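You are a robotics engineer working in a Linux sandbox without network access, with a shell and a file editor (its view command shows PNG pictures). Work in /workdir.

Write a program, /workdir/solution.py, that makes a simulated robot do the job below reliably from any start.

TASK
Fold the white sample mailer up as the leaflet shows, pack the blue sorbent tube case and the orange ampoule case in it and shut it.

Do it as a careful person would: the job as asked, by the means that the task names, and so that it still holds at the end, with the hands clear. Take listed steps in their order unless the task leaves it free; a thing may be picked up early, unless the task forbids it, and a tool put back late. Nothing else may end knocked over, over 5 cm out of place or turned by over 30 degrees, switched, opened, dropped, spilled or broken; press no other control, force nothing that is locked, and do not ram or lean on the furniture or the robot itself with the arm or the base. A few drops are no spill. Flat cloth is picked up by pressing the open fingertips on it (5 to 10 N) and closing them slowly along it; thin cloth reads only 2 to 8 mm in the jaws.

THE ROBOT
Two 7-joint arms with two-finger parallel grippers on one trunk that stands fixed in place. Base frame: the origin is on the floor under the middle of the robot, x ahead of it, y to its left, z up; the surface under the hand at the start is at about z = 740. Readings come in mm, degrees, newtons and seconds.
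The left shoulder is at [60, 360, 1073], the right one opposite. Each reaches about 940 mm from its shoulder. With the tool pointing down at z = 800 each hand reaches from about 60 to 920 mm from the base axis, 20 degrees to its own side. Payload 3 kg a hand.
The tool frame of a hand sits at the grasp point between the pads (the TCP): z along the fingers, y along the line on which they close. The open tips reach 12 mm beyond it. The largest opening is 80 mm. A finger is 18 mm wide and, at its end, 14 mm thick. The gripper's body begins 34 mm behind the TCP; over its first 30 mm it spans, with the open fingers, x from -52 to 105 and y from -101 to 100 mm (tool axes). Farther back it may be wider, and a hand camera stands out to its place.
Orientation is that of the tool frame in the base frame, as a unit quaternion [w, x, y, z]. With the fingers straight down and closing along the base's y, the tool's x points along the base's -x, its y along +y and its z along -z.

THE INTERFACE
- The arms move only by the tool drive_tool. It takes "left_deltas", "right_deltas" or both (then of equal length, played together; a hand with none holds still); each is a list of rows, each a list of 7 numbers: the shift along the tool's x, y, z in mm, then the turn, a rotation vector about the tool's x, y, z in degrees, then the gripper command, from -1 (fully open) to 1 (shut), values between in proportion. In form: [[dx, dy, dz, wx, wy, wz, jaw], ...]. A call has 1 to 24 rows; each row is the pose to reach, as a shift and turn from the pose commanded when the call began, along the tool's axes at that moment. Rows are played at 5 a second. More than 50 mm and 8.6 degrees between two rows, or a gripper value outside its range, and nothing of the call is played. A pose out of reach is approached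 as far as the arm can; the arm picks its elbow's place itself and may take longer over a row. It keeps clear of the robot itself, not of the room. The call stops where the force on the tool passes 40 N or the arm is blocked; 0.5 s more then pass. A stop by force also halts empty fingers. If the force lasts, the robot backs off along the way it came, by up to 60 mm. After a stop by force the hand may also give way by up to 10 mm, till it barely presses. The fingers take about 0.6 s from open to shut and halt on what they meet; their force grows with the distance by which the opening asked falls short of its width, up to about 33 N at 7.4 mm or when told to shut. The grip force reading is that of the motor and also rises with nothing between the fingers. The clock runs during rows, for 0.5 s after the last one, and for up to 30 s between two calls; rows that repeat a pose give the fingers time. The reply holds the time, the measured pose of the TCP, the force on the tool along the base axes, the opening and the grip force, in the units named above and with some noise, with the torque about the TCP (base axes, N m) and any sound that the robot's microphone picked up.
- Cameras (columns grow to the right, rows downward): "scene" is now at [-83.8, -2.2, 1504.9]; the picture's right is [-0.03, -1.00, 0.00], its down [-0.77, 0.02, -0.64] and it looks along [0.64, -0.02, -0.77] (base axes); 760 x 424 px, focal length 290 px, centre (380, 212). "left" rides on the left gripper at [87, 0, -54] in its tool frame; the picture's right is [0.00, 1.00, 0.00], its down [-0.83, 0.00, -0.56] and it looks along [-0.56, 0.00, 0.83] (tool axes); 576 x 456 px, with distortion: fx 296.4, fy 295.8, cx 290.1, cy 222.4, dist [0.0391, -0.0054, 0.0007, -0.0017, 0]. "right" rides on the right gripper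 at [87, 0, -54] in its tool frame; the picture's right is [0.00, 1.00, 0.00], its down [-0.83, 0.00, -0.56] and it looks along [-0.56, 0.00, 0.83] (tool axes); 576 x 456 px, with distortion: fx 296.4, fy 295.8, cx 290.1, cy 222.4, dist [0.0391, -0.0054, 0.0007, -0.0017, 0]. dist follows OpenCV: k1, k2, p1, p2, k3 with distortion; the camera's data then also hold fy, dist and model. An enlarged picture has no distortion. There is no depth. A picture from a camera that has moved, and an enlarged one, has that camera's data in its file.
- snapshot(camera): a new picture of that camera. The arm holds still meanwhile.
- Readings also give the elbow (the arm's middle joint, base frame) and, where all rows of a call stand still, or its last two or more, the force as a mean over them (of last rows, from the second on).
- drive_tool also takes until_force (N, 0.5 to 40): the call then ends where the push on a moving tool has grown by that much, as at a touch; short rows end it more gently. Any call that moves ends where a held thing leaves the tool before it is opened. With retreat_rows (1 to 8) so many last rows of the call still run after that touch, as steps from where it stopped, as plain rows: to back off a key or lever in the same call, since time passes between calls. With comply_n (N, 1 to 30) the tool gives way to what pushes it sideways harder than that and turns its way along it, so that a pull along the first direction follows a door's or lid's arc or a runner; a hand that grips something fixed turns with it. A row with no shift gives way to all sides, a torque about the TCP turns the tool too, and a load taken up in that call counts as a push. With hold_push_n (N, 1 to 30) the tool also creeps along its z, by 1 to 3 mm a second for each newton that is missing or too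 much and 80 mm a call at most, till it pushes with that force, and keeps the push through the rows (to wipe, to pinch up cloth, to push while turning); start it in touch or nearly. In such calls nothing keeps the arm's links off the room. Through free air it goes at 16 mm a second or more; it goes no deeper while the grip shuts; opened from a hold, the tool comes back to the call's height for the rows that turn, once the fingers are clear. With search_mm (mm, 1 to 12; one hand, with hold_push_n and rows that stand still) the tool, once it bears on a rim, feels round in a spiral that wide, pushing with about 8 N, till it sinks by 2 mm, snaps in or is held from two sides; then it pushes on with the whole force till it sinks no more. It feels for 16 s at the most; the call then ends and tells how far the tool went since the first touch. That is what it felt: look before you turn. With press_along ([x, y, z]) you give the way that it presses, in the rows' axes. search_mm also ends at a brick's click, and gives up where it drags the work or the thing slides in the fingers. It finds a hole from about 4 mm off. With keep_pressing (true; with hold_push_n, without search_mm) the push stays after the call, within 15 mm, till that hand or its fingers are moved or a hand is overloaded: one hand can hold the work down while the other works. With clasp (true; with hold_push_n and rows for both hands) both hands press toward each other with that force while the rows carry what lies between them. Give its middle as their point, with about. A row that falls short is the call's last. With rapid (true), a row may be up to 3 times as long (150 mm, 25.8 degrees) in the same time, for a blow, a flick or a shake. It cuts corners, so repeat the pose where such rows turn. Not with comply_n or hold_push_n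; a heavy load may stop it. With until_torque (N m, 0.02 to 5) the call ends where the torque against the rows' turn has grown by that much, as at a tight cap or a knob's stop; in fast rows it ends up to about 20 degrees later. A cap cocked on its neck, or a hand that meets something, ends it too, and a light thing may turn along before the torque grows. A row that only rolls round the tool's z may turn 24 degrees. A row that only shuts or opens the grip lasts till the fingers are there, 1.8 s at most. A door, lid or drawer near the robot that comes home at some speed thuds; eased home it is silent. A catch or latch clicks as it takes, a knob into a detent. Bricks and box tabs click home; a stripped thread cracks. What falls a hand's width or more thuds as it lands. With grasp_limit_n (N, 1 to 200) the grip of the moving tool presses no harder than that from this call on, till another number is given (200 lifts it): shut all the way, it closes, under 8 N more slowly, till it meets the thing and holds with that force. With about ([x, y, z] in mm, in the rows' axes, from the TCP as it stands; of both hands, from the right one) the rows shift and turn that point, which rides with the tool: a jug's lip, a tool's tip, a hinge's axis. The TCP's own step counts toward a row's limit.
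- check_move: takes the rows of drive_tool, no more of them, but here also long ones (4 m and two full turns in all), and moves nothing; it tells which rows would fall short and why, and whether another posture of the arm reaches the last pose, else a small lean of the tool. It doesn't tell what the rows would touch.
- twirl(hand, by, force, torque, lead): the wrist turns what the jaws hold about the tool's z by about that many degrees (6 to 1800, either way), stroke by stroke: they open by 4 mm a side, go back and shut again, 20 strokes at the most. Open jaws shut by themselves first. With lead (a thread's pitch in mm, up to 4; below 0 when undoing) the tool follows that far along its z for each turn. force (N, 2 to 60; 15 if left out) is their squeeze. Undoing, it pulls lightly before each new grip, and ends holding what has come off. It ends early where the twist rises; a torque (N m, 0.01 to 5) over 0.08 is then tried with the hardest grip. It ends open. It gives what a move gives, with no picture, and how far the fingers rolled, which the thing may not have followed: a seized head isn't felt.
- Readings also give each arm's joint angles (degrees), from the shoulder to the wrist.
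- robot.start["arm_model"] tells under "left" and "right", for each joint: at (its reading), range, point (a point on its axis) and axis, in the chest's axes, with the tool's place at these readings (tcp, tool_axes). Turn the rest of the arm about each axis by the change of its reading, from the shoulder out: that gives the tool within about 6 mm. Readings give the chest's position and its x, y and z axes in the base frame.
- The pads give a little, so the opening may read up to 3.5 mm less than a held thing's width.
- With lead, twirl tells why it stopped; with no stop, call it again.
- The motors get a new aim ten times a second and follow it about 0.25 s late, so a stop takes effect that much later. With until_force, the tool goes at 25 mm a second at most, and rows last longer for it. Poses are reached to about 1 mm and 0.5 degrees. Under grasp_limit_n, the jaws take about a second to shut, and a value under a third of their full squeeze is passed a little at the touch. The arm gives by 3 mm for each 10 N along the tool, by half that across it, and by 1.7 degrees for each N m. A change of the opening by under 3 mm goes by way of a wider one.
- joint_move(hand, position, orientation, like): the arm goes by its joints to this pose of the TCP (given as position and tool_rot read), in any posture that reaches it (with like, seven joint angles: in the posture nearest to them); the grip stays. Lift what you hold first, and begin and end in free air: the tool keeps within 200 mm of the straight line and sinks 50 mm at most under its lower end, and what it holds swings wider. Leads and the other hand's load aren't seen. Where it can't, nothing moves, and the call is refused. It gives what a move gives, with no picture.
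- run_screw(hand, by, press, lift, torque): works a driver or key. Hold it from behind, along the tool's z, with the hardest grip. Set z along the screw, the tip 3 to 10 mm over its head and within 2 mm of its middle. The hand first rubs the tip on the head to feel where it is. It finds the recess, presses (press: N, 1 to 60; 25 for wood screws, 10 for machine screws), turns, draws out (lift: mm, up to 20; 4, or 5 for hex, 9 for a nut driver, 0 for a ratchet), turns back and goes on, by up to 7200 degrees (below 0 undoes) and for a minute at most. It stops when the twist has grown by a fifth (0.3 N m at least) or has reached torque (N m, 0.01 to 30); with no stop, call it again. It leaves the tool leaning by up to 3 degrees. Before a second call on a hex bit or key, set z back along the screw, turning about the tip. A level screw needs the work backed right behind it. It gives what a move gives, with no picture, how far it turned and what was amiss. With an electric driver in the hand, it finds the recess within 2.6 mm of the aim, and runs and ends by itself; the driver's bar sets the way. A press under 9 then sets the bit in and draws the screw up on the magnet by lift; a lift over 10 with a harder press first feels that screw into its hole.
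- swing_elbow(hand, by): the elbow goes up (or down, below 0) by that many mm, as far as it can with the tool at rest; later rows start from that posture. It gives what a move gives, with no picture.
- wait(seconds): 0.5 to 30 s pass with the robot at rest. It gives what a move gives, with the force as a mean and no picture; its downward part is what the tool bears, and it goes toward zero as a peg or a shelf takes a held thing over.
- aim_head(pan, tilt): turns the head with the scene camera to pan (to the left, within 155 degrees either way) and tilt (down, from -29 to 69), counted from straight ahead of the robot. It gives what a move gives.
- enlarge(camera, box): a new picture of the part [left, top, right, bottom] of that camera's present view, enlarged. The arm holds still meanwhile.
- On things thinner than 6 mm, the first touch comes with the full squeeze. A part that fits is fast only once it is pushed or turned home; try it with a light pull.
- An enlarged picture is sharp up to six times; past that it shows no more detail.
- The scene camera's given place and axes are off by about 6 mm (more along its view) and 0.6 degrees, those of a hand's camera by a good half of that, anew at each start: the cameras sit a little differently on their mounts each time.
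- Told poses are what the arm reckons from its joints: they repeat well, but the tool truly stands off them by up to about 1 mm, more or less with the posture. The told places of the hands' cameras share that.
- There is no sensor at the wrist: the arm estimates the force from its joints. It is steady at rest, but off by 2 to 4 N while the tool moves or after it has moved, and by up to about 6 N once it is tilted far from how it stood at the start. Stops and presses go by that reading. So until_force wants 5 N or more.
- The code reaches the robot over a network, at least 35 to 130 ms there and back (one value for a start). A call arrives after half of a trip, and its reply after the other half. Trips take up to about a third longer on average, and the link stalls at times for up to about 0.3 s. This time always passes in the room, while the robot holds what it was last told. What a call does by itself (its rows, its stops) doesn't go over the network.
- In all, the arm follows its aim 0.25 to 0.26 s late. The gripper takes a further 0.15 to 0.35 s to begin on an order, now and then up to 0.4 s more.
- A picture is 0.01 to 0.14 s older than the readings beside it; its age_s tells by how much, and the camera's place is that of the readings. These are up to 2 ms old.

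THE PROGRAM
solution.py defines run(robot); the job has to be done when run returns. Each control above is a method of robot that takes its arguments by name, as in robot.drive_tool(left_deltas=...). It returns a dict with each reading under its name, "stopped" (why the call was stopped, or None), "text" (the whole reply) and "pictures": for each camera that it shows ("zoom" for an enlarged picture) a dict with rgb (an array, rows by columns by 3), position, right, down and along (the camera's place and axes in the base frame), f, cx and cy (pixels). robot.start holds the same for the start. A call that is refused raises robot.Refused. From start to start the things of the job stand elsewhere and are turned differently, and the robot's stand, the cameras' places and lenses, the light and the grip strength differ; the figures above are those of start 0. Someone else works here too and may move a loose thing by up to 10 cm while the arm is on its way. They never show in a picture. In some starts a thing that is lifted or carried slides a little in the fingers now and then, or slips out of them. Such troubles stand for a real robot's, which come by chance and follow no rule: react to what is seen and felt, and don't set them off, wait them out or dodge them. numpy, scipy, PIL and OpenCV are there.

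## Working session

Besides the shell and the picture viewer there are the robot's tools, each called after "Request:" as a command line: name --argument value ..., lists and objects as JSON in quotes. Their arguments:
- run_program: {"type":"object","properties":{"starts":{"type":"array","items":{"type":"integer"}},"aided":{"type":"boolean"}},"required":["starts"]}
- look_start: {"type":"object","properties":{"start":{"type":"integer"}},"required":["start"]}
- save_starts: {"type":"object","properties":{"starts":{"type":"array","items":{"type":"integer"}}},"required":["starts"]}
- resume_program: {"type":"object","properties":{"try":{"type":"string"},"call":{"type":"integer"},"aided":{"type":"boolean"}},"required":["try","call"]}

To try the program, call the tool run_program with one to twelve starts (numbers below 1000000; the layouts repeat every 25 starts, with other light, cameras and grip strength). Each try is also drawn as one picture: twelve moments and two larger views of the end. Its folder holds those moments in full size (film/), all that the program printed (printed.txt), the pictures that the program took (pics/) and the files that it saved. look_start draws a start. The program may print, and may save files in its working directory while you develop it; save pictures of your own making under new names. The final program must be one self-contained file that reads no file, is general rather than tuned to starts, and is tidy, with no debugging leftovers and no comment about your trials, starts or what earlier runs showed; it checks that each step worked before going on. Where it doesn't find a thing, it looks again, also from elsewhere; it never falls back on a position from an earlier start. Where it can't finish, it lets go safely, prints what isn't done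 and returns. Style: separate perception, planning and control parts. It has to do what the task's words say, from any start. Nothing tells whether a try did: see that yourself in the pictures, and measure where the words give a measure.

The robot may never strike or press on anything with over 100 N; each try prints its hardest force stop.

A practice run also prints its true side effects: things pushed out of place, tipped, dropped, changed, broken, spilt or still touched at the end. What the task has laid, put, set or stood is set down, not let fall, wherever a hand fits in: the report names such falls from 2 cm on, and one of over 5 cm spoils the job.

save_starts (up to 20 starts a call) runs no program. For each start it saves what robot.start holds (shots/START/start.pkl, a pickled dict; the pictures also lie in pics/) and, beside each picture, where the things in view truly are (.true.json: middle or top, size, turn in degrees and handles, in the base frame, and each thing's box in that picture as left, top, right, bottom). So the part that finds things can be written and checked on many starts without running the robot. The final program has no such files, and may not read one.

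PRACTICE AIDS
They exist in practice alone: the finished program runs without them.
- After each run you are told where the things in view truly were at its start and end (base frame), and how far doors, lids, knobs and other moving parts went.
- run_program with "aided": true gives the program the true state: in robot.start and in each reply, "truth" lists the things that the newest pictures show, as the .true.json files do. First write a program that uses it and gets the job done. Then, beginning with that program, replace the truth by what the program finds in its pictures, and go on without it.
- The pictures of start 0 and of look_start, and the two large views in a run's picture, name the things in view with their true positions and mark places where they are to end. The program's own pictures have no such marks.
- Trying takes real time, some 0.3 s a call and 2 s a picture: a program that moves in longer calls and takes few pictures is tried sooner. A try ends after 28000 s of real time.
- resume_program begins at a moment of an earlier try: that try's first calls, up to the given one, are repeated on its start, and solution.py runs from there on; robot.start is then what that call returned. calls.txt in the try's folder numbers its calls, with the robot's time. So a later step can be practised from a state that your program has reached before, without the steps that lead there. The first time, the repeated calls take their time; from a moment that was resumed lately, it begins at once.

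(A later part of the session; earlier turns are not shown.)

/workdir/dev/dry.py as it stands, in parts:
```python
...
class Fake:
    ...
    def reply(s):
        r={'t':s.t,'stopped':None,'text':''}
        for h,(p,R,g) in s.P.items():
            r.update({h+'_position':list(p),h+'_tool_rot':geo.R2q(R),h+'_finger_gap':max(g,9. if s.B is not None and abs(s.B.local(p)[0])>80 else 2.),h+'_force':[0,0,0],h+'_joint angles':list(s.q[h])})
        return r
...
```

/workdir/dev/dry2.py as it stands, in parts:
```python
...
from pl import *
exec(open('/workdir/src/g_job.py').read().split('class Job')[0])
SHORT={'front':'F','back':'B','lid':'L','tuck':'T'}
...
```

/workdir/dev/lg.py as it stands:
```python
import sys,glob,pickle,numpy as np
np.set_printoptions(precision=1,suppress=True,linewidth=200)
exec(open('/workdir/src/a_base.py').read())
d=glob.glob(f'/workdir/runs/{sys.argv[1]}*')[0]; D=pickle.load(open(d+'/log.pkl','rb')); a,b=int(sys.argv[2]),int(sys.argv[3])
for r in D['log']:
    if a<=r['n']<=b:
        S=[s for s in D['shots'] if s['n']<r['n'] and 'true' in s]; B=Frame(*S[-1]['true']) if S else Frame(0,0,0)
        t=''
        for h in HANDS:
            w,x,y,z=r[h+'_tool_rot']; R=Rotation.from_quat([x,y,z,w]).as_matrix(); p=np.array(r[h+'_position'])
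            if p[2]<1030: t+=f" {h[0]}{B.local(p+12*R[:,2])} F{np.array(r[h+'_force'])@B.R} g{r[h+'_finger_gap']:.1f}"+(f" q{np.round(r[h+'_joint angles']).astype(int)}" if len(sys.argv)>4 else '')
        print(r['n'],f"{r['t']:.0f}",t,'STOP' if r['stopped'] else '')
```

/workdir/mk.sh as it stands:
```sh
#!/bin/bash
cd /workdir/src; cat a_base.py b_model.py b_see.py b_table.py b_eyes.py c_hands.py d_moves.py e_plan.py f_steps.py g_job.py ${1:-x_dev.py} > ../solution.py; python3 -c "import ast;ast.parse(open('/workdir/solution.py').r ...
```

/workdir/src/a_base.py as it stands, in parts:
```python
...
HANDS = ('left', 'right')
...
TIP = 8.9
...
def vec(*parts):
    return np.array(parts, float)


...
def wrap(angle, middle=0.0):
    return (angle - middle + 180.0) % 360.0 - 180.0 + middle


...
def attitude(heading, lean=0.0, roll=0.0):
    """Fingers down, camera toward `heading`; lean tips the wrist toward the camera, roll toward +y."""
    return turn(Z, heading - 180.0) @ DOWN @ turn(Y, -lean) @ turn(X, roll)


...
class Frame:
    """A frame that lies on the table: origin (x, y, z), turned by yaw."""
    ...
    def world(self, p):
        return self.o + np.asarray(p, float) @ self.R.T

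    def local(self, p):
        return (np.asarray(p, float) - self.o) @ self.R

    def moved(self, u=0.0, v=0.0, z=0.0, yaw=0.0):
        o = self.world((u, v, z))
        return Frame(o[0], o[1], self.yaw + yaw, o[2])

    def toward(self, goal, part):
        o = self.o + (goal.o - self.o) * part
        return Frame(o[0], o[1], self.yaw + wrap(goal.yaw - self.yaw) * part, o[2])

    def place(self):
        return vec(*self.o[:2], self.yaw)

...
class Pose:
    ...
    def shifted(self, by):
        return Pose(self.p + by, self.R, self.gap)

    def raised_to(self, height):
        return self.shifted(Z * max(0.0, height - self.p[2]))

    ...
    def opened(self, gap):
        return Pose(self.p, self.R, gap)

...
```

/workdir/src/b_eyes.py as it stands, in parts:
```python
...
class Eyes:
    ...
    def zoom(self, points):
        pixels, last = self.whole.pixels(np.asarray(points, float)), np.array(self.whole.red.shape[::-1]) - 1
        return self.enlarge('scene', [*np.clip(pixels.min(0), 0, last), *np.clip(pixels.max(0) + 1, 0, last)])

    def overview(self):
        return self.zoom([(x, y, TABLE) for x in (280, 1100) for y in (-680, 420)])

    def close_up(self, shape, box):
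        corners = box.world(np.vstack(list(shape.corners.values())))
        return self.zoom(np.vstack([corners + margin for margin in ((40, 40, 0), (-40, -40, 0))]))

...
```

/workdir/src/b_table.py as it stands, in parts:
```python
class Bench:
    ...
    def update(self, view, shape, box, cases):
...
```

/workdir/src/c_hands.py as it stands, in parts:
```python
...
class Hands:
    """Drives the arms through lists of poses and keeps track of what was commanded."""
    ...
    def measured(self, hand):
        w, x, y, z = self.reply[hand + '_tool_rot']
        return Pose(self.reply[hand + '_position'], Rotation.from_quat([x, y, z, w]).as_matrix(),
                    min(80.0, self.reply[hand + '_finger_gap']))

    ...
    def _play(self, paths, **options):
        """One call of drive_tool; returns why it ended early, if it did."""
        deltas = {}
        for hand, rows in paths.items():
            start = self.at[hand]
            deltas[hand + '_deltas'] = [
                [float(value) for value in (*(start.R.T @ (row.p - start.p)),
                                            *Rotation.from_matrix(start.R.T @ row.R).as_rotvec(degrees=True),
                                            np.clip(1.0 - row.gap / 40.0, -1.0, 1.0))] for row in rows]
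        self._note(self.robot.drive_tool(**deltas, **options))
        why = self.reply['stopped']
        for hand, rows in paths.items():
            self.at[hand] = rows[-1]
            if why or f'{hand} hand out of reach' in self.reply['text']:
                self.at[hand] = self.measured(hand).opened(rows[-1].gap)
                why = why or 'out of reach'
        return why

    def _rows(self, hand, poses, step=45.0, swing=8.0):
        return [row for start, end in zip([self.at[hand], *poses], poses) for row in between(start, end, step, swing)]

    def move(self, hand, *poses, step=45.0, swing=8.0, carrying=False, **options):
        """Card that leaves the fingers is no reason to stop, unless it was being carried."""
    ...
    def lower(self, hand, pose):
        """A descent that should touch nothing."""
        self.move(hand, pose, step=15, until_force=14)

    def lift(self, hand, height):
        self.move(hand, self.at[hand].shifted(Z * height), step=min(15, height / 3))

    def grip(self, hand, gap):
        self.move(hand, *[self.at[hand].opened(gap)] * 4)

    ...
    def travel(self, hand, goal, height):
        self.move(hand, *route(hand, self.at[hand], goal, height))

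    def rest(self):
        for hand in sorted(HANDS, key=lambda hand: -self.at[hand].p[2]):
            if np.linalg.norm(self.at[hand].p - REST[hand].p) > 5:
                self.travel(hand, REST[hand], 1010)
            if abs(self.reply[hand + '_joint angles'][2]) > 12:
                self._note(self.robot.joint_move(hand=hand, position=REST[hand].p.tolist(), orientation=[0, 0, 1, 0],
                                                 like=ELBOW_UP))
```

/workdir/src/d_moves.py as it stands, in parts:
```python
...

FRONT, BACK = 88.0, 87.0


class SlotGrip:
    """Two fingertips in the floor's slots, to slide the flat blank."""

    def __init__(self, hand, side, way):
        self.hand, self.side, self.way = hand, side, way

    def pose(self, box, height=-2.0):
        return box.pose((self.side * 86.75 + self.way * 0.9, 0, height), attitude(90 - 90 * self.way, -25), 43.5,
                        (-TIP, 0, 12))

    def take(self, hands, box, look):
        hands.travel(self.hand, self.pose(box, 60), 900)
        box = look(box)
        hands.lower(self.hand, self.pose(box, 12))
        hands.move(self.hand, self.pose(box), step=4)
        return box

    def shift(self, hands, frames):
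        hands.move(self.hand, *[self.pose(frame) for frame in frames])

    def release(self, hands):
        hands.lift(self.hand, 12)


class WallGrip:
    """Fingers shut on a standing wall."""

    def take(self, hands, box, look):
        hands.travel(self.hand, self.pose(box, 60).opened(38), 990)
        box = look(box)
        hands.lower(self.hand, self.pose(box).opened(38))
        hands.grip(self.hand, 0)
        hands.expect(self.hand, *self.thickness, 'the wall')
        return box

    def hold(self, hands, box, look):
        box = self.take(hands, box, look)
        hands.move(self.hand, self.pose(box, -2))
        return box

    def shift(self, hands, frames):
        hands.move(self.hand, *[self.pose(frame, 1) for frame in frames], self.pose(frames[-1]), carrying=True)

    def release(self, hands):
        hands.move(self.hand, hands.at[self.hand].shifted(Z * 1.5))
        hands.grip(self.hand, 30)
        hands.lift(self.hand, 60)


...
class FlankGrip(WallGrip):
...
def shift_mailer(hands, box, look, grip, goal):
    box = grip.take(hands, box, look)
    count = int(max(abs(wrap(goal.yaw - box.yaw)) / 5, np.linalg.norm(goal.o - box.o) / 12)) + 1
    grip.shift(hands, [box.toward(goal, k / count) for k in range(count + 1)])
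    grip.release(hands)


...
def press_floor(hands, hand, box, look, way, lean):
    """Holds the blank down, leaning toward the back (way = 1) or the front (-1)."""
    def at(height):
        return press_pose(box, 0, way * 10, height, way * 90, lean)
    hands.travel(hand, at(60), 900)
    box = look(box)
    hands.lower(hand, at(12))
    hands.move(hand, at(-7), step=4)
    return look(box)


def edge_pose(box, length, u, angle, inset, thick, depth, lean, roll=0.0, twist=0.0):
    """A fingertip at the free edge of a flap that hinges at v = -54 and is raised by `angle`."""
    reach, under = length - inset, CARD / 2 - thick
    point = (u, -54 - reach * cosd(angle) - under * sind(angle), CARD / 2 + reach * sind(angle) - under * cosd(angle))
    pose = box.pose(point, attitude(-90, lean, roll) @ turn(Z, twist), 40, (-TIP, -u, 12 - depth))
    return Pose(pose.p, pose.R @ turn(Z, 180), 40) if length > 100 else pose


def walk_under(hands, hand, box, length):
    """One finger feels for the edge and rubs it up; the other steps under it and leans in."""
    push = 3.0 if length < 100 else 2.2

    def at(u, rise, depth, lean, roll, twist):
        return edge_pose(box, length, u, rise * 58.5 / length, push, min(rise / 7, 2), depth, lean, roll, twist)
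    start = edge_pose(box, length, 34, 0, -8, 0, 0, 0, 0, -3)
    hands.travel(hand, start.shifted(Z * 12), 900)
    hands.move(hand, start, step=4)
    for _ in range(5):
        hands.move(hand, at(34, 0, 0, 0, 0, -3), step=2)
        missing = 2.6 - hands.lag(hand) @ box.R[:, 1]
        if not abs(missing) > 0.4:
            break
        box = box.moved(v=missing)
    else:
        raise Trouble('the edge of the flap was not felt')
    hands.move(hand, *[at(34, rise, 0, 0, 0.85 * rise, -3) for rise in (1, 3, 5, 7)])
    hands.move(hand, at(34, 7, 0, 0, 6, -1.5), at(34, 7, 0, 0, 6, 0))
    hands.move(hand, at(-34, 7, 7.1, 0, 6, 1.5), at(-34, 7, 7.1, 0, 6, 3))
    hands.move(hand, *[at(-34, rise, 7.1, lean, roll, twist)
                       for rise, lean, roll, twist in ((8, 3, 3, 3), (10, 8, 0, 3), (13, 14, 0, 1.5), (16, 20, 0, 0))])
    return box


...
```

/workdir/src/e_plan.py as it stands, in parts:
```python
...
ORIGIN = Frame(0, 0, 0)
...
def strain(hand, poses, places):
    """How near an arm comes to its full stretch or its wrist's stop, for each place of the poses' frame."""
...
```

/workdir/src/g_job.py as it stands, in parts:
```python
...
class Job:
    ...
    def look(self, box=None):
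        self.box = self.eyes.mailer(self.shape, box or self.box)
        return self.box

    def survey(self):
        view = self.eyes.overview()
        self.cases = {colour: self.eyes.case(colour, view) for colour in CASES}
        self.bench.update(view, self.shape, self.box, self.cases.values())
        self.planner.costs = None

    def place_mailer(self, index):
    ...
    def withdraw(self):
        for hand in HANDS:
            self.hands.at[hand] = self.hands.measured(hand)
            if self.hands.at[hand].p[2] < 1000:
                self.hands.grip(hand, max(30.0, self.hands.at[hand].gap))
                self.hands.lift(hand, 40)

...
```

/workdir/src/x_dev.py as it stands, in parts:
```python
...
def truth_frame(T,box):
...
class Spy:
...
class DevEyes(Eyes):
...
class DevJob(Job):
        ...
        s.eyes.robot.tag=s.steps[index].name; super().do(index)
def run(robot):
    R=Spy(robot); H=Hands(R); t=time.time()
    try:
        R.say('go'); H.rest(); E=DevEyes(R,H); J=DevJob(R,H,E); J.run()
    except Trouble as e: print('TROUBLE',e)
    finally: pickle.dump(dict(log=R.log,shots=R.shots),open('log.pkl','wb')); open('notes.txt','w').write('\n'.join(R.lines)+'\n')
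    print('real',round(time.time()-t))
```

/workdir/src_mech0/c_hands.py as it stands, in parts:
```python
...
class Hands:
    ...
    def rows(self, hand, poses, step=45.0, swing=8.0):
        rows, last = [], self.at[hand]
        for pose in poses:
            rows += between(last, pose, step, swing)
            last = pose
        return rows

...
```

```bash
cd /workdir; ls src_mech0 src_old1; grep -n -i -A22 "def slide_blank\|def turn_blank\|def slot" src_mech0/*.py | cut -c1-190 | head -70; python3 dev/lg.py 046_start7 19 25 q;  python3 dev/lg.py 046_start9 19 24 q; python3 dev/lg.py 046_start11 60 64 q; python3 dev/lg.py 046_start1 20 27 q;
```

```text
src_mech0:
a_base.py
c_hands.py
d_moves.py
x_dev.py

src_old1:
a_base.py
b_model.py
b_see.py
c_hands.py
d_moves.py
x_dev.py
src_mech0/d_moves.py:6:def slot_pose(box, side, way, height, lean=-25.0):
src_mech0/d_moves.py-7-    return box.pose((side * SLOT_U - way * 0.9 * np.sign(lean), 0, height), attitude(90 - 90 * way, lean), 43.5,
src_mech0/d_moves.py-8-                    (np.sign(lean) * TIP, 0, 12))
src_mech0/d_moves.py-9-
src_mech0/d_moves.py-10-
src_mech0/d_moves.py:11:def slide_blank(hands, hand, box, goal, side, way, lean=-25.0):
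src_mech0/d_moves.py-12-    hands.travel(hand, slot_pose(box, side, way, 12, lean), 900)
src_mech0/d_moves.py-13-    hands.move(hand, slot_pose(box, side, way, -2, lean), step=4)
src_mech0/d_moves.py-14-    count = int(max(abs(goal.yaw - box.yaw) / 5, np.linalg.norm(goal.o - box.o) / 10)) + 1
src_mech0/d_moves.py-15-    hands.move(hand, *[slot_pose(box.toward(goal, k / count), side, way, -2, lean) for k in range(1, count + 1)])
src_mech0/d_moves.py-16-    hands.move(hand, slot_pose(goal, side, way, 10, lean), step=5)
src_mech0/d_moves.py-17-
src_mech0/d_moves.py-18-
src_mech0/d_moves.py-19-def floor_pose(box, v, lean, height):
src_mech0/d_moves.py-20-    """Open fingers on the floor panel, leaning toward +v."""
src_mech0/d_moves.py-21-    return box.pose((0, v, height), attitude(90, lean), 80, (TIP, 0, 12))
src_mech0/d_moves.py-22-
src_mech0/d_moves.py-23-
src_mech0/d_moves.py-24-def press_floor(hands, hand, box, v, lean):
src_mech0/d_moves.py-25-    hands.travel(hand, floor_pose(box, v, lean, 12), 900)
src_mech0/d_moves.py-26-    hands.move(hand, floor_pose(box, v, lean, -9), step=4)
src_mech0/d_moves.py-27-
src_mech0/d_moves.py-28-
src_mech0/d_moves.py-29-def edge_pose(box, length, u, angle, inset, thick, depth, lean, roll=0.0, twist=0.0):
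src_mech0/d_moves.py-30-    """A fingertip at the free edge of the flap that hinges at v = -54, raised by `angle`."""
src_mech0/d_moves.py-31-    reach, under = length - inset, CARD / 2 - thick
src_mech0/d_moves.py-32-    point = (u, -54 - reach * cosd(angle) - under * sind(angle), CARD / 2 + reach * sind(angle) - under * cosd(angle))
src_mech0/d_moves.py-33-    pose = box.pose(point, attitude(-90, lean, roll) @ turn(Z, twist), 40, (-TIP, -u, 12 - depth))
19 33  r[ 589.4 -295.5   64.2] F[-0.5 -1.4  1.3] g44.0 q[ 14  31  -3 114 -18  56 -28] 
21 36  r[96.1 -0.1 16.2] F[-0.3  0.7 -0.7] g44.0 q[ 14  37  -3 113 -18  51 -27] 
22 37  r[95.2  0.8  5.4] F[ 1.2 -0.9  8.4] g44.0 q[ 14  38  -3 112 -19  50 -27] 
23 40  r[-48.4 -92.5   4.9] F[ 0.2 -0.1  2.8] g44.0 q[20 48  2 92  8 64 15] STOP
24 41  r[-47.7 -91.6   5. ] F[0.5 0.4 1.2] g44.0 q[20 48  2 92  8 64 15] 
25 42  r[-47.7 -90.7  44.5] F[-1.2  1.5  0.6] g44.0 q[20 44  2 94  7 67 15] 
19 33  r[ 562.8 -286.5   63.4] F[ 1.9 -0.1  0.1] g44.0 q[ -2  27  16 124 -39  51 -30] 
21 36  r[95.6 -0.2 16.1] F[-1.2  1.1  0.3] g44.0 q[  0  33  14 122 -42  47 -27] 
22 37  r[94.9  0.5  6.2] F[ 2.6 -2.6 10.3] g44.0 q[ -1  35  14 121 -44  47 -26] 
23 39  r[ 53.3 -11.9   6.8] F[1.  1.8 0.7] g44.0 q[  1  38  16 114 -31  54 -14] STOP
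24 40  r[ 53.  -12.    6.9] F[ 0.4  1.7 -0.7] g44.0 q[  1  38  16 114 -31  54 -14] 
60 112  r[ 0.7  1.7 54.1] F[ 1.2  1.8 -0.6] g79.9 q[  -5   28    8  125   32   32 -119] 
62 114  r[0.6 2.3 6.6] F[1.3 2.4 0.8] g79.9 q[  -6   34   10  123   34   28 -122] 
63 116  r[-0.4  3.2  6.1] F[-0.5  0.7  2.9] g79.7 q[  -6   34   10  123   33   28 -122] STOP
64 118  r[0.5 2.9 7.5] F[ 1.8  2.  -0.9] g79.9 q[  -6   34   10  123   33   28 -122] 
20 34  r[-0.1  1.8 14.8] F[-0.4 -0.   0.5] g80.1 q[-13  38  27 127  10   9 -73] 
21 35  r[-0.2  1.4  5.4] F[ 7.6  1.8 23.2] g80.1 q[-12  39  26 126  10   8 -73] 
23 40  l[   0.9 -130.4   12.5] F[1.7 0.7 0.9] g40.0 q[ 27  56  11  80 -13  46 -63] r[-0.4  1.4  5.4] F[ 7.6  1.9 24.7] g80.1 q[-12  39  26 126   9   8 -73] 
24 42  l[   0.6 -130.4    0.1] F[1.2 1.5 0.3] g40.0 q[ 27  58  11  79 -13  45 -63] r[-0.4  1.4  5.4] F[ 6.9  1.9 23.6] g80.1 q[-12  39  26 126   9   8 -73] 
25 43  l[   0.9 -123.     0.6] F[ 4.5 -7.   2.2] g40.3 q[ 28  58  11  78 -13  46 -63] r[-0.5  1.4  5.4] F[ 6.3  1.8 22.9] g80.1 q[-12  39  26 126   9   8 -73] 
26 45  l[   1.3 -122.7    3.7] F[ 0.4 -5.3 -0.2] g39.8 q[ 28  61  12  70 -11  56 -65] r[-0.7  1.5  5.4] F[ 6.6  1.8 23.7] g80.1 q[-12  39  26 126   9   8 -73] 
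27 46  l[   0.4 -121.6    3.8] F[-0.5 -7.5  0.5] g40.1 q[ 28  62  12  69 -12  56 -67] r[-0.8  1.5  5.4] F[ 5.9  1.8 22.8] g80.1 q[-12  39  26 126   9   8 -73] 
```

```bash
cd /workdir; python3 - <<'EOF'
import re
s=open('src/c_hands.py').read()
old=s[s.index("        why = self.reply['stopped']"):s.index("    def _rows(self")]
new='''        why = self.reply['stopped']
        self.at.update({hand: rows[-1] for hand, rows in paths.items()})
        for hand in HANDS:
            short = f'{hand} hand out of reach' in self.reply['text']
            if short or (why and (hand in paths or 'passed its limit' in why)):
                self.at[hand] = self.measured(hand).opened(self.at[hand].gap)
                why = why or 'out of reach'
        return why

'''
s=s.replace(old,new)
open('src/c_hands.py','w').write(s)
s=open('src/g_job.py').read()
s=s.replace("            self.hands.at[hand] = self.hands.measured(hand)\n","")
open('src/g_job.py','w').write(s)
d=open('src/x_dev.py').read()
open('src/x_lib.py','w').write(d[:d.index('def run(robot)')])
open('src/x_dev.py','w').write(d[d.index('def run(robot)'):])
EOF
sed -i 's/g_job.py ${1:-x_dev.py}/g_job.py ${2-x_lib.py} ${1:-x_dev.py}/' mk.sh
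cat > src/x_e1.py <<'EOF'
def run(robot):
    R=Spy(robot); H=Hands(R); H.rest(); E=DevEyes(R,H); J=DevJob(R,H,E)
    E.overview(); J.box=truth_frame(R.T,ORIGIN); J.look()
    class S2(SlotGrip):
        def pose(s,box,height=None):
            return box.pose((s.side*86.75+s.way*s.off,0,s.h if height is None else height),attitude(90-90*s.way,-s.lean),43.5,(-TIP,0,12))
    class Fr(SlotGrip):
        def pose(s,box,height=None):
            return box.pose((s.side*180,0,s.h+2.8 if height is None else height),attitude(90-90*s.way,0),70)
    A,B=Frame(620,-180,-190),Frame(590,-195,-110)
    try:
      for cls,h,lean,off,mm,dg in ((S2,-2,25,.9,5,2),(S2,0,25,.9,5,2),(S2,0,25,.9,12,5),(S2,-1,40,.3,5,2),(S2,-1,40,.3,12,5),(Fr,-2,0,0,5,2),(Fr,-1.2,0,0,12,5),(S2,-2,25,.9,12,5)):
        out=[]
        for k in range(2):
            box=J.box; goal=A if abs(wrap(box.yaw-A.yaw))>abs(wrap(box.yaw-B.yaw)) else B
            gs=[cls('right',side,way) for side in(-1,1) for way in(-1,1)]
            for g in gs: g.h,g.lean,g.off=h,lean,off
            way=np.array([box.toward(goal,p).place() for p in np.linspace(0,1,8)])
            g=min(gs,key=lambda g:strain('right',[g.pose(ORIGIN),g.pose(ORIGIN,150)],way).max()); st=''
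            try:
                H.travel('right',g.pose(box,12),860); H.move('right',g.pose(box,5),step=4); H.move('right',g.pose(box),step=1.5)
                z=box.local(H.measured('right').p+12*H.measured('right').R[:,2])[2]; f=H.reply['right_force'][2]
                n=int(max(abs(wrap(goal.yaw-box.yaw))/dg,np.linalg.norm(goal.o-box.o)/mm))+1
                g.shift(H,[box.toward(goal,k/n) for k in range(n+1)])
            except Trouble as e: st='STOP'+str(e)[26:46]
            H.lift('right',15); H.move('right',H.at['right'].raised_to(900)); J.look(goal)
            out.append(f'g{g.side},{g.way} z{z:.1f} f{f:.0f} turn{wrap(goal.yaw-box.yaw):.0f} err{np.r_[goal.local(J.box.o)[:2],wrap(J.box.yaw-goal.yaw)].round()}{st}')
        print(cls.__name__,h,lean,mm,' | '.join(out))
    finally: pickle.dump(dict(log=R.log,shots=R.shots),open('log.pkl','wb'))
EOF
sed -i 's/R.say(f.drift {e} {R.tag}.,np.abs(e).max()>15)/R.say(f"drift {e} {R.tag}")/' src/x_lib.py; grep -n drift src/x_lib.py; ./mk.sh x_e1.py
```

```text
39:        if np.abs(e).max()>2.5: R.say(f"drift {e} {R.tag}")
```

Request:
run_program --starts '[0,24]' --aided true

```text
start 0: the program ran to its end; ended at 233 s after 129 calls; force stops 1, the hardest at 40 N; side effects: none; picture: runs/047_start0/film.png
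truly, at the start (base frame, mm): white sample mailer middle [546.0, -134.0, 741.0], turned -93.0 degrees; blue sorbent tube case middle [584.0, 268.0, 752.0], turned 52.0 degrees; white sample mailer inside top [550.0, -134.0, 743.0], turned -93.0 degrees; orange ampoule case middle [650.0, 215.0, 752.0], turned 52.0 degrees; grey post tray middle [617.0, 242.0, 744.0], turned 52.0 degrees; white sample mailer right back ear middle [621.0, -252.0, 741.0], turned to 0.0 degrees (shut 90.0, open 0.0); white sample mailer right outer wall middle [538.0, -257.0, 741.0], turned to -0.0 degrees (shut 90.0, open 0.0); white sample mailer right wall top middle [536.0, -290.0, 741.0], turned to 0.0 degrees (shut 90.0, open 0.0); white sample mailer right lid wing middle [705.0, -247.0, 741.0], turned to 0.0 degrees (shut 90.0, open 0.0); white sample mailer right inner wall middle [534.0, -322.0, 741.0], turned to 0.0 degrees (shut 90.0, open 0.0); white sample mailer back wall middle [629.0, -139.0, 741.0], turned to -0.0 degrees (shut 90.0, open 0.0); white sample mailer left inner wall middle [557.0, 54.0, 741.0], turned to 0.0 degrees (shut 90.0, open 0.0); white sample mailer right front ear middle [457.0, -242.0, 741.0], turned to -0.0 degrees (shut 90.0, open 0.0); white sample mailer lid middle [711.0, -144.0, 741.0], turned to -0.0 degrees (shut 90.0, open 0.0); white sample mailer left wall top middle [555.0, 22.0, 741.0], turned to 0.0 degrees (shut 90.0, open 0.0); white sample mailer front wall middle [462.0, -129.0, 741.0], turned to 0.0 degrees (shut 90.0, open 0.0)
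truly, at the end (base frame, mm): white sample mailer middle [576.0, -171.0, 742.0], turned -160.0 degrees; blue sorbent tube case middle [584.0, 268.0, 752.0], turned 52.0 degrees; white sample mailer inside top [577.0, -175.0, 743.0], turned -160.0 degrees; orange ampoule case middle [650.0, 215.0, 752.0], turned 52.0 degrees; white sample mailer left front ear middle [654.0, -55.0, 742.0], turned to 0.2 degrees (shut 90.0, open 0.0); white sample mailer left outer wall middle [691.0, -129.0, 742.0], turned to 0.0 degrees (shut 90.0, open 0.0); white sample mailer front wall middle [547.0, -93.0, 742.0], turned to 0.0 degrees (shut 90.0, open 0.0); white sample mailer left wall top middle [722.0, -118.0, 742.0], turned to -0.0 degrees (shut 90.0, open 0.0); white sample mailer left back ear middle [711.0, -209.0, 742.0], turned to 0.8 degrees (shut 90.0, open 0.0); white sample mailer left inner wall middle [752.0, -107.0, 742.0], turned to 0.0 degrees (shut 90.0, open 0.0); white sample mailer back wall middle [605.0, -250.0, 742.0], turned to -0.0 degrees (shut 90.0, open 0.0); white sample mailer right front ear middle [441.0, -133.0, 742.0], turned to 0.3 degrees (shut 90.0, open 0.0); white sample mailer right outer wall middle [460.0, -214.0, 742.0], turned to 0.0 degrees (shut 90.0, open 0.0); white sample mailer left lid wing middle [730.0, -291.0, 742.0], turned to 0.1 degrees (shut 90.0, open 0.0); white sample mailer right back ear middle [497.0, -288.0, 742.0], turned to 0.2 degrees (shut 90.0, open 0.0); white sample mailer lid middle [633.0, -327.0, 742.0], turned to -0.0 degrees (shut 90.0, open 0.0)
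truly, parts that move: white sample mailer right back ear turns from 90 (shut) to 0 (open) degrees: 0 at the start, 0 to 0.2 on the way, 0.2 at the end; white sample mailer right outer wall turns from 90 (shut) to 0 (open) degrees: -0 at the start, -0 to 0.1 on the way, 0 at the end; white sample mailer right wall top turns from 90 (shut) to 0 (open) degrees: 0 at the start, -0.6 to 0 on the way, -0.1 at the end; white sample mailer right lid wing turns from 90 (shut) to 0 (open) degrees: 0 at the start, 0 to 0.1 on the way, 0.1 at the end; white sample mailer right inner wall turns from 90 (shut) to 0 (open) degrees: 0 at the start, 0 to 0.5 on the way, 0.1 at the end; white sample mailer back wall turns from 90 (shut) to 0 (open) degrees: -0 at the start, -0.1 to -0 on the way, -0 at the end; white sample mailer left inner wall turns from 90 (shut) to 0 (open) degrees: 0 at the start, 0 to 0.1 on the way, 0 at the end; white sample mailer right front ear turns from 90 (shut) to 0 (open) degrees: -0 at the start, -0 to 0.3 on the way, 0.3 at the end
S2 -2 25 5 g-1,1 z5.1 f10 turn-97 err[1. 1. 3.] | g-1,1 z4.9 f6 turn77 err[ -2. -17. -31.]
S2 0 25 5 g-1,1 z5.4 f5 turn-49 err[1. 3. 4.] | g-1,1 z5.5 f3 turn76 err[-15. -26. -53.]
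S2 0 25 12 g-1,1 z5.3 f6 turn53 err[ -6. -33. -37.] | g-1,1 z5.3 f4 turn-43 err[3. 2. 6.]
S2 -1 40 5 g1,1 z6.2 f3 turn74 err[ 0.  2. -3.] | g1,1 z6.0 f6 turn-77 err[ 14. -29.  44.]
S2 -1 40 12 g-1,-1 z7.1 f5 turn-44 err[-0.  3.  3.] | g1,1 z6.1 f6 turn77 err[-0.  2. -3.]
Fr -2 0 5 g-1,1 z2.7 f5 turn-77 err[-10.  34.  25.] | g1,1 z3.1 f6 turn55 err[ 14.  56. -30.]
Fr -1.2 0 12 g1,1 z3.0 f3 turn-50 err[-13.  22.  38.]STOP stopped in row 11 ( | g1,1 z2.9 f4 turn42 err[  0.  46. -32.]
S2 -2 25 12 g1,1 z4.8 f9 turn-48 err[ 1. -4.  4.] | g-1,1 z5.0 f5 turn76 err[-17. -22. -50.]

start 24: the program ran to its end; ended at 242 s after 131 calls; force stops 1, the hardest at 40 N; side effects: none; picture: runs/047_start24/film.png
truly, at the start (base frame, mm): white sample mailer middle [602.0, -186.0, 741.0], turned -57.0 degrees; blue sorbent tube case middle [643.0, 133.0, 752.0], turned 152.0 degrees; white sample mailer inside top [606.0, -183.0, 743.0], turned -57.0 degrees; orange ampoule case middle [683.0, 207.0, 752.0], turned 152.0 degrees; white sample mailer front wall middle [533.0, -231.0, 741.0], turned to 0.0 degrees (shut 90.0, open 0.0); white sample mailer right front ear middle [596.0, -326.0, 741.0], turned to -0.0 degrees (shut 90.0, open 0.0); white sample mailer right outer wall middle [670.0, -288.0, 741.0], turned to -0.0 degrees (shut 90.0, open 0.0); white sample mailer right wall top middle [688.0, -316.0, 741.0], turned to 0.0 degrees (shut 90.0, open 0.0); white sample mailer right inner wall middle [706.0, -343.0, 741.0], turned to 0.0 degrees (shut 90.0, open 0.0); white sample mailer left front ear middle [471.0, -136.0, 741.0], turned to -0.0 degrees (shut 90.0, open 0.0); white sample mailer back wall middle [672.0, -140.0, 741.0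], turned to -0.0 degrees (shut 90.0, open 0.0); white sample mailer right back ear middle [733.0, -235.0, 741.0], turned to 0.0 degrees (shut 90.0, open 0.0); grey post tray middle [663.0, 170.0, 744.0], turned 152.0 degrees; white sample mailer left outer wall middle [535.0, -83.0, 741.0], turned to -0.0 degrees (shut 90.0, open 0.0); white sample mailer left wall top middle [517.0, -55.0, 741.0], turned to 0.0 degrees (shut 90.0, open 0.0); white sample mailer left back ear middle [608.0, -46.0, 741.0], turned to 0.0 degrees (shut 90.0, open 0.0)
truly, at the end (base frame, mm): white sample mailer middle [576.0, -182.0, 742.0], turned -146.0 degrees; blue sorbent tube case middle [643.0, 133.0, 752.0], turned 152.0 degrees; white sample mailer inside top [578.0, -186.0, 743.0], turned -146.0 degrees; orange ampoule case middle [683.0, 207.0, 752.0], turned 152.0 degrees; white sample mailer left outer wall middle [678.0, -114.0, 742.0], turned to 0.0 degrees (shut 90.0, open 0.0); white sample mailer left front ear middle [624.0, -51.0, 742.0], turned to 0.4 degrees (shut 90.0, open 0.0); white sample mailer left wall top middle [705.0, -96.0, 742.0], turned to 0.0 degrees (shut 90.0, open 0.0); white sample mailer front wall middle [529.0, -113.0, 742.0], turned to 0.1 degrees (shut 90.0, open 0.0); white sample mailer left back ear middle [716.0, -187.0, 742.0], turned to 0.2 degrees (shut 90.0, open 0.0); white sample mailer left inner wall middle [732.0, -78.0, 742.0], turned to 0.0 degrees (shut 90.0, open 0.0); white sample mailer back wall middle [622.0, -252.0, 741.0], turned to 0.0 degrees (shut 90.0, open 0.0); white sample mailer right front ear middle [435.0, -177.0, 742.0], turned to 0.4 degrees (shut 90.0, open 0.0); white sample mailer right outer wall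 middle [473.0, -251.0, 742.0], turned to 0.1 degrees (shut 90.0, open 0.0); white sample mailer left lid wing middle [754.0, -263.0, 742.0], turned to 0.1 degrees (shut 90.0, open 0.0); white sample mailer lid middle [668.0, -320.0, 742.0], turned to 0.0 degrees (shut 90.0, open 0.0); white sample mailer right back ear middle [527.0, -314.0, 742.0], turned to 0.3 degrees (shut 90.0, open 0.0)
truly, parts that move: white sample mailer front wall turns from 90 (shut) to 0 (open) degrees: 0 at the start, 0 to 0.3 on the way, 0.1 at the end; white sample mailer right front ear turns from 90 (shut) to 0 (open) degrees: -0 at the start, -0 to 0.4 on the way, 0.4 at the end; white sample mailer right outer wall turns from 90 (shut) to 0 (open) degrees: -0 at the start, -0 to 0.2 on the way, 0.1 at the end; white sample mailer right wall top turns from 90 (shut) to 0 (open) degrees: 0 at the start, -0.3 to 0 on the way, -0.1 at the end; white sample mailer right inner wall turns from 90 (shut) to 0 (open) degrees: 0 at the start, 0 to 0.2 on the way, 0.1 at the end; white sample mailer left front ear turns from 90 (shut) to 0 (open) degrees: -0 at the start, -0 to 0.4 on the way, 0.4 at the end; white sample mailer back wall turns from 90 (shut) to 0 (open) degrees: -0 at the start, -0 to -0 on the way, 0 at the end; white sample mailer right back ear turns from 90 (shut) to 0 (open) degrees: 0 at the start, 0 to 0.3 on the way, 0.3 at the end
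S2 -2 25 5 g1,1 z6.4 f15 turn-133 err[ 1. -1.  4.] | g-1,1 z5.5 f9 turn76 err[-12. -26. -48.]
S2 0 25 5 g-1,1 z6.1 f6 turn48 err[  0. -23. -24.] | g-1,1 z6.2 f7 turn-56 err[1. 2. 3.]
S2 0 25 12 g-1,1 z5.8 f4 turn77 err[-13. -19. -49.] | g-1,1 z6.1 f7 turn49 err[ -2. -25. -30.]
S2 -1 40 5 g-1,-1 z7.2 f8 turn-50 err[0. 1. 3.] | g1,1 z6.7 f8 turn77 err[ 1.  2. -4.]
S2 -1 40 12 g1,1 z6.8 f9 turn-76 err[ 13. -35.  45.] | g-1,-1 z7.4 f9 turn-45 err[-0.  2.  3.]
Fr -2 0 5 g1,1 z3.4 f13 turn77 err[ 10.  39. -21.] | g1,1 z3.4 f11 turn-59 err[  8. -29.  20.]
Fr -1.2 0 12 g1,1 z3.4 f6 turn60 err[-48.   9. -56.]STOP stopped in row 4 (r | g1,1 z3.4 f7 turn56 err[ -4.  32. -29.]
S2 -2 25 12 g1,1 z6.0 f13 turn-51 err[ 2. -2.  4.] | g-1,1 z5.7 f8 turn76 err[ -7. -18. -36.]
```

```bash
cd /workdir; cat > src/x_e1.py <<'EOF'
def run(robot):
    R=Spy(robot); H=Hands(R); H.rest(); E=DevEyes(R,H); J=DevJob(R,H,E)
    E.overview(); J.box=truth_frame(R.T,ORIGIN); J.look()
    class S2(SlotGrip):
        def pose(s,box,height=None):
            return box.pose((s.side*86.75+s.way*s.off,0,s.h if height is None else height),attitude(90-90*s.way,-s.lean),s.gap,(-TIP,0,12))
    A,B=Frame(620,-180,-190),Frame(590,-195,-110)
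    try:
      for h,lean,off,gap,mm,dg in ((-1,25,.9,54,5,2),(0,25,.9,54,12,5),(-1,40,.3,54,5,2),(0,40,.3,54,12,5),(-1,33,.6,57,8,3.3)):
        out=[]
        for k in range(2):
            box=J.box; goal=A if abs(wrap(box.yaw-A.yaw))>abs(wrap(box.yaw-B.yaw)) else B
            gs=[S2('right',side,way) for side in(-1,1) for way in(-1,1)]
            for g in gs: g.h,g.lean,g.off,g.gap=-2,lean,off,43.5
            way=np.array([box.toward(goal,p).place() for p in np.linspace(0,1,8)])
            g=min(gs,key=lambda g:strain('right',[g.pose(ORIGIN),g.pose(ORIGIN,150)],way).max()); st=''
            try:
                H.travel('right',g.pose(box,12),860); H.move('right',g.pose(box,5),step=4); H.move('right',g.pose(box),step=1.5)
                zz=lambda:box.local(H.measured('right').p+12*H.measured('right').R[:,2])[2]
                z=zz(); f=H.reply['right_force'][2]
                for g.gap in ((47,50.5,54) if not out and h==-1 and lean==25 else (gap,)):
                    H.grip('right',g.gap); st+=f" gap{H.reply['right_finger_gap']:.1f}/{H.reply['right_grip_force']:.0f}N z{zz():.1f}"
                g.h=h
                n=int(max(abs(wrap(goal.yaw-box.yaw))/dg,np.linalg.norm(goal.o-box.o)/mm))+1
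                g.shift(H,[box.toward(goal,k/n) for k in range(n+1)]); st+=f" end{H.reply['right_finger_gap']:.1f}"
            except Trouble as e: st+='STOP'+str(e)[26:46]
            H.grip('right',43.5)
            H.lift('right',15); H.move('right',H.at['right'].raised_to(900)); J.look(goal)
            out.append(f'g{g.side},{g.way} z{z:.1f} f{f:.0f} turn{wrap(goal.yaw-box.yaw):.0f} err{np.r_[goal.local(J.box.o)[:2],wrap(J.box.yaw-goal.yaw)].round()}{st}')
        print(h,lean,mm,' | '.join(out))
      H.rest(); E.zoom(J.box.world([(u,v,0) for u in(60,110) for v in(-50,50)]))
    finally: pickle.dump(dict(log=R.log,shots=R.shots),open('log.pkl','wb'))
EOF
./mk.sh x_e1.py
```

```text
(no output)
```

Request:
run_program --starts '[24]' --aided true

```text
start 24: the program ran to its end; ended at 206 s after 108 calls; force stops 0; side effects: none; picture: runs/048_start24/film.png
truly, at the start (base frame, mm): white sample mailer middle [602.0, -186.0, 741.0], turned -57.0 degrees; blue sorbent tube case middle [643.0, 133.0, 752.0], turned 152.0 degrees; white sample mailer inside top [606.0, -183.0, 743.0], turned -57.0 degrees; orange ampoule case middle [683.0, 207.0, 752.0], turned 152.0 degrees; white sample mailer front wall middle [533.0, -231.0, 741.0], turned to 0.0 degrees (shut 90.0, open 0.0); white sample mailer right front ear middle [596.0, -326.0, 741.0], turned to -0.0 degrees (shut 90.0, open 0.0); white sample mailer right outer wall middle [670.0, -288.0, 741.0], turned to -0.0 degrees (shut 90.0, open 0.0); white sample mailer right wall top middle [688.0, -316.0, 741.0], turned to 0.0 degrees (shut 90.0, open 0.0); white sample mailer right inner wall middle [706.0, -343.0, 741.0], turned to 0.0 degrees (shut 90.0, open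 0.0); white sample mailer left front ear middle [471.0, -136.0, 741.0], turned to -0.0 degrees (shut 90.0, open 0.0); white sample mailer back wall middle [672.0, -140.0, 741.0], turned to -0.0 degrees (shut 90.0, open 0.0); white sample mailer right back ear middle [733.0, -235.0, 741.0], turned to 0.0 degrees (shut 90.0, open 0.0); grey post tray middle [663.0, 170.0, 744.0], turned 152.0 degrees; white sample mailer left outer wall middle [535.0, -83.0, 741.0], turned to -0.0 degrees (shut 90.0, open 0.0); white sample mailer left wall top middle [517.0, -55.0, 741.0], turned to 0.0 degrees (shut 90.0, open 0.0); white sample mailer left back ear middle [608.0, -46.0, 741.0], turned to 0.0 degrees (shut 90.0, open 0.0)
truly, at the end (base frame, mm): white sample mailer middle [591.0, -197.0, 742.0], turned -110.0 degrees; blue sorbent tube case middle [643.0, 133.0, 752.0], turned 152.0 degrees; white sample mailer inside top [594.0, -199.0, 743.0], turned -110.0 degrees; orange ampoule case middle [683.0, 207.0, 752.0], turned 152.0 degrees; white sample mailer right inner wall middle [527.0, -375.0, 742.0], turned to 0.0 degrees (shut 90.0, open 0.0); white sample mailer right wall top middle [538.0, -344.0, 742.0], turned to -0.0 degrees (shut 90.0, open 0.0); white sample mailer right outer wall middle [549.0, -313.0, 742.0], turned to 0.2 degrees (shut 90.0, open 0.0); white sample mailer right front ear middle [475.0, -277.0, 742.0], turned to 0.4 degrees (shut 90.0, open 0.0); white sample mailer right back ear middle [630.0, -332.0, 742.0], turned to 0.4 degrees (shut 90.0, open 0.0); grey post tray middle [663.0, 170.0, 744.0], turned 152.0 degrees; white sample mailer right lid wing middle [712.0, -351.0, 742.0], turned to 0.2 degrees (shut 90.0, open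 0.0); white sample mailer front wall middle [512.0, -170.0, 742.0], turned to 0.3 degrees (shut 90.0, open 0.0)
truly, parts that move: white sample mailer front wall turns from 90 (shut) to 0 (open) degrees: 0 at the start, 0 to 0.3 on the way, 0.3 at the end; white sample mailer right front ear turns from 90 (shut) to 0 (open) degrees: -0 at the start, -0 to 0.4 on the way, 0.4 at the end; white sample mailer right outer wall turns from 90 (shut) to 0 (open) degrees: -0 at the start, -0 to 0.4 on the way, 0.2 at the end; white sample mailer right wall top turns from 90 (shut) to 0 (open) degrees: 0 at the start, 0 to 0 on the way, -0 at the end; white sample mailer right inner wall turns from 90 (shut) to 0 (open) degrees: 0 at the start, 0 to 0 on the way, 0 at the end; white sample mailer left front ear turns from 90 (shut) to 0 (open) degrees: -0 at the start, -0 to 0.5 on the way, 0.4 at the end; white sample mailer back wall turns from 90 (shut) to 0 (open) degrees: -0 at the start, -0.1 to 0.1 on the way, 0 at the end; white sample mailer right back ear turns from 90 (shut) to 0 (open) degrees: 0 at the start, 0 to 0.4 on the way, 0.4 at the end
-1 25 5 g1,1 z6.2 f12 turn-133 err[ 1. -9.  3.] gap47.1/0N z6.5 gap49.9/0N z6.5 gap53.9/0N z7.1 end53.9 | g-1,1 z5.7 f9 turn77 err[ 2. -0. -0.] gap52.1/0N z5.9 end51.9
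0 25 12 g-1,1 z5.9 f11 turn-80 err[1. 2. 1.] gap52.1/0N z6.1 end51.9 | g-1,1 z5.6 f9 turn79 err[ 2.  0. -1.] gap52.1/0N z6.0 end51.9
-1 40 5 g1,1 z6.4 f10 turn-79 err[ 0.  1. -0.] gap52.1/0N z6.6 end52.1 | g1,1 z6.5 f11 turn80 err[ 1. -0.  0.] gap52.1/0N z6.8 end51.9
0 40 12 g1,1 z6.2 f9 turn-80 err[ 0.  1. -0.] gap52.1/0N z6.4 end51.9 | g1,1 z6.3 f10 turn80 err[ 1. -1. -0.] gap52.1/0N z6.6 end52.1
-1 33 8 g1,1 z6.5 f14 turn-80 err[ 0. -8.  2.] gap57.2/0N z7.5 end57.2 | g1,1 z6.0 f11 turn78 err[2. 1. 0.] gap53.5/0N z6.3 end53.0
```

```bash
cd /workdir; python3 - <<'EOF'
s=open('src/d_moves.py').read()
old=s[s.index("class SlotGrip:"):s.index("class WallGrip:")]
new='''class SlotGrip:
    """Two fingertips spread in the floor's slots, to slide the flat blank."""

    def __init__(self, hand, side, way):
        self.hand, self.side, self.way = hand, side, way

    def pose(self, box, height=0.0, gap=54.0):
        return box.pose((self.side * 86.75 + self.way * 0.3, 0, height), attitude(90 - 90 * self.way, -40), gap,
                        (-TIP, 0, 12))

    def take(self, hands, box, look):
        hands.travel(self.hand, self.pose(box, 60, 43), 900)
        box = look(box)
        hands.lower(self.hand, self.pose(box, 12, 43))
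        hands.move(self.hand, self.pose(box, -2, 43), step=2)
        hands.grip(self.hand, 54)
        return box

    def shift(self, hands, frames):
        hands.move(self.hand, *[self.pose(frame) for frame in frames])

    def release(self, hands):
        hands.grip(self.hand, 43)
        hands.lift(self.hand, 12)


'''
s=s.replace(old,new)
s=s.replace("count = int(max(abs(wrap(goal.yaw - box.yaw)) / 5, np.linalg.norm(goal.o - box.o) / 12)) + 1","count = int(max(abs(wrap(goal.yaw - box.yaw)) / 4, np.linalg.norm(goal.o - box.o) / 10)) + 1")
s=s.replace("hands.move(hand, at(-7), step=4)","hands.move(hand, at(-HOLD), step=2)")
s=s.replace("""((8, 3, 3, 3), (10, 8, 0, 3), (13, 14, 0, 1.5), (16, 20, 0, 0))])""","""((8, 3, 3, 3), (10, 8, 0, 3), (13, 14, 0, 1.5), (16, 20, 0, 0))],
               swing=SW)""")
s=s.replace("FRONT, BACK = 88.0, 87.0","FRONT, BACK = 88.0, 87.0\nHOLD, SW = 7.0, 8.0")
open('src/d_moves.py','w').write(s)
EOF
cat > src/x_e2.py <<'EOF'
def run(robot):
    global HOLD,SW
    R=Spy(robot); H=Hands(R); H.rest(); E=DevEyes(R,H); J=DevJob(R,H,E)
    E.overview(); J.box=truth_frame(R.T,ORIGIN); J.look(); J.survey(); J.place_mailer(0)
    try:
      for HOLD,SW in ((7,8),(7,2),(3,8),(3,2),(7,1))*2:
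        b0=J.look(); st=''
        try:
            box=press_floor(H,'left',b0,J.look,-1,15); f0=H.reply['left_force']
            behind=walk_under(H,'right',box.moved(yaw=180),215.5); q=H.reply['right_joint angles']
            H.move('right', *[edge_pose(behind, 215.5, -34, angle, 1, 1, 7.1, lean) for angle, lean in zip(np.linspace(4.7, 10, 16), np.linspace(22.4, 58, 16))])
            E.close_up(J.shape,box); st=f"ok B{R.known.get('back',0):.0f} L{R.known.get('lid',0):.0f} q{np.round(q).astype(int)}"
            H.move('right',H.at['right'].shifted(box.R@vec(0,40,0)),step=10)
        except Trouble as e: st=f'STOP n{R.n} '+str(e)[26:58]
        H.lift('right',40); H.lift('left',40); H.move('left',H.at['left'].raised_to(930)); H.move('right',H.at['right'].raised_to(900))
        b=J.look(); print(HOLD,SW,f'f{f0[2]:.0f}',st,'moved',b0.local(b.o)[:2])
    finally: pickle.dump(dict(log=R.log,shots=R.shots),open('log.pkl','wb'))
EOF
./mk.sh x_e2.py
```

```text
(no output)
```

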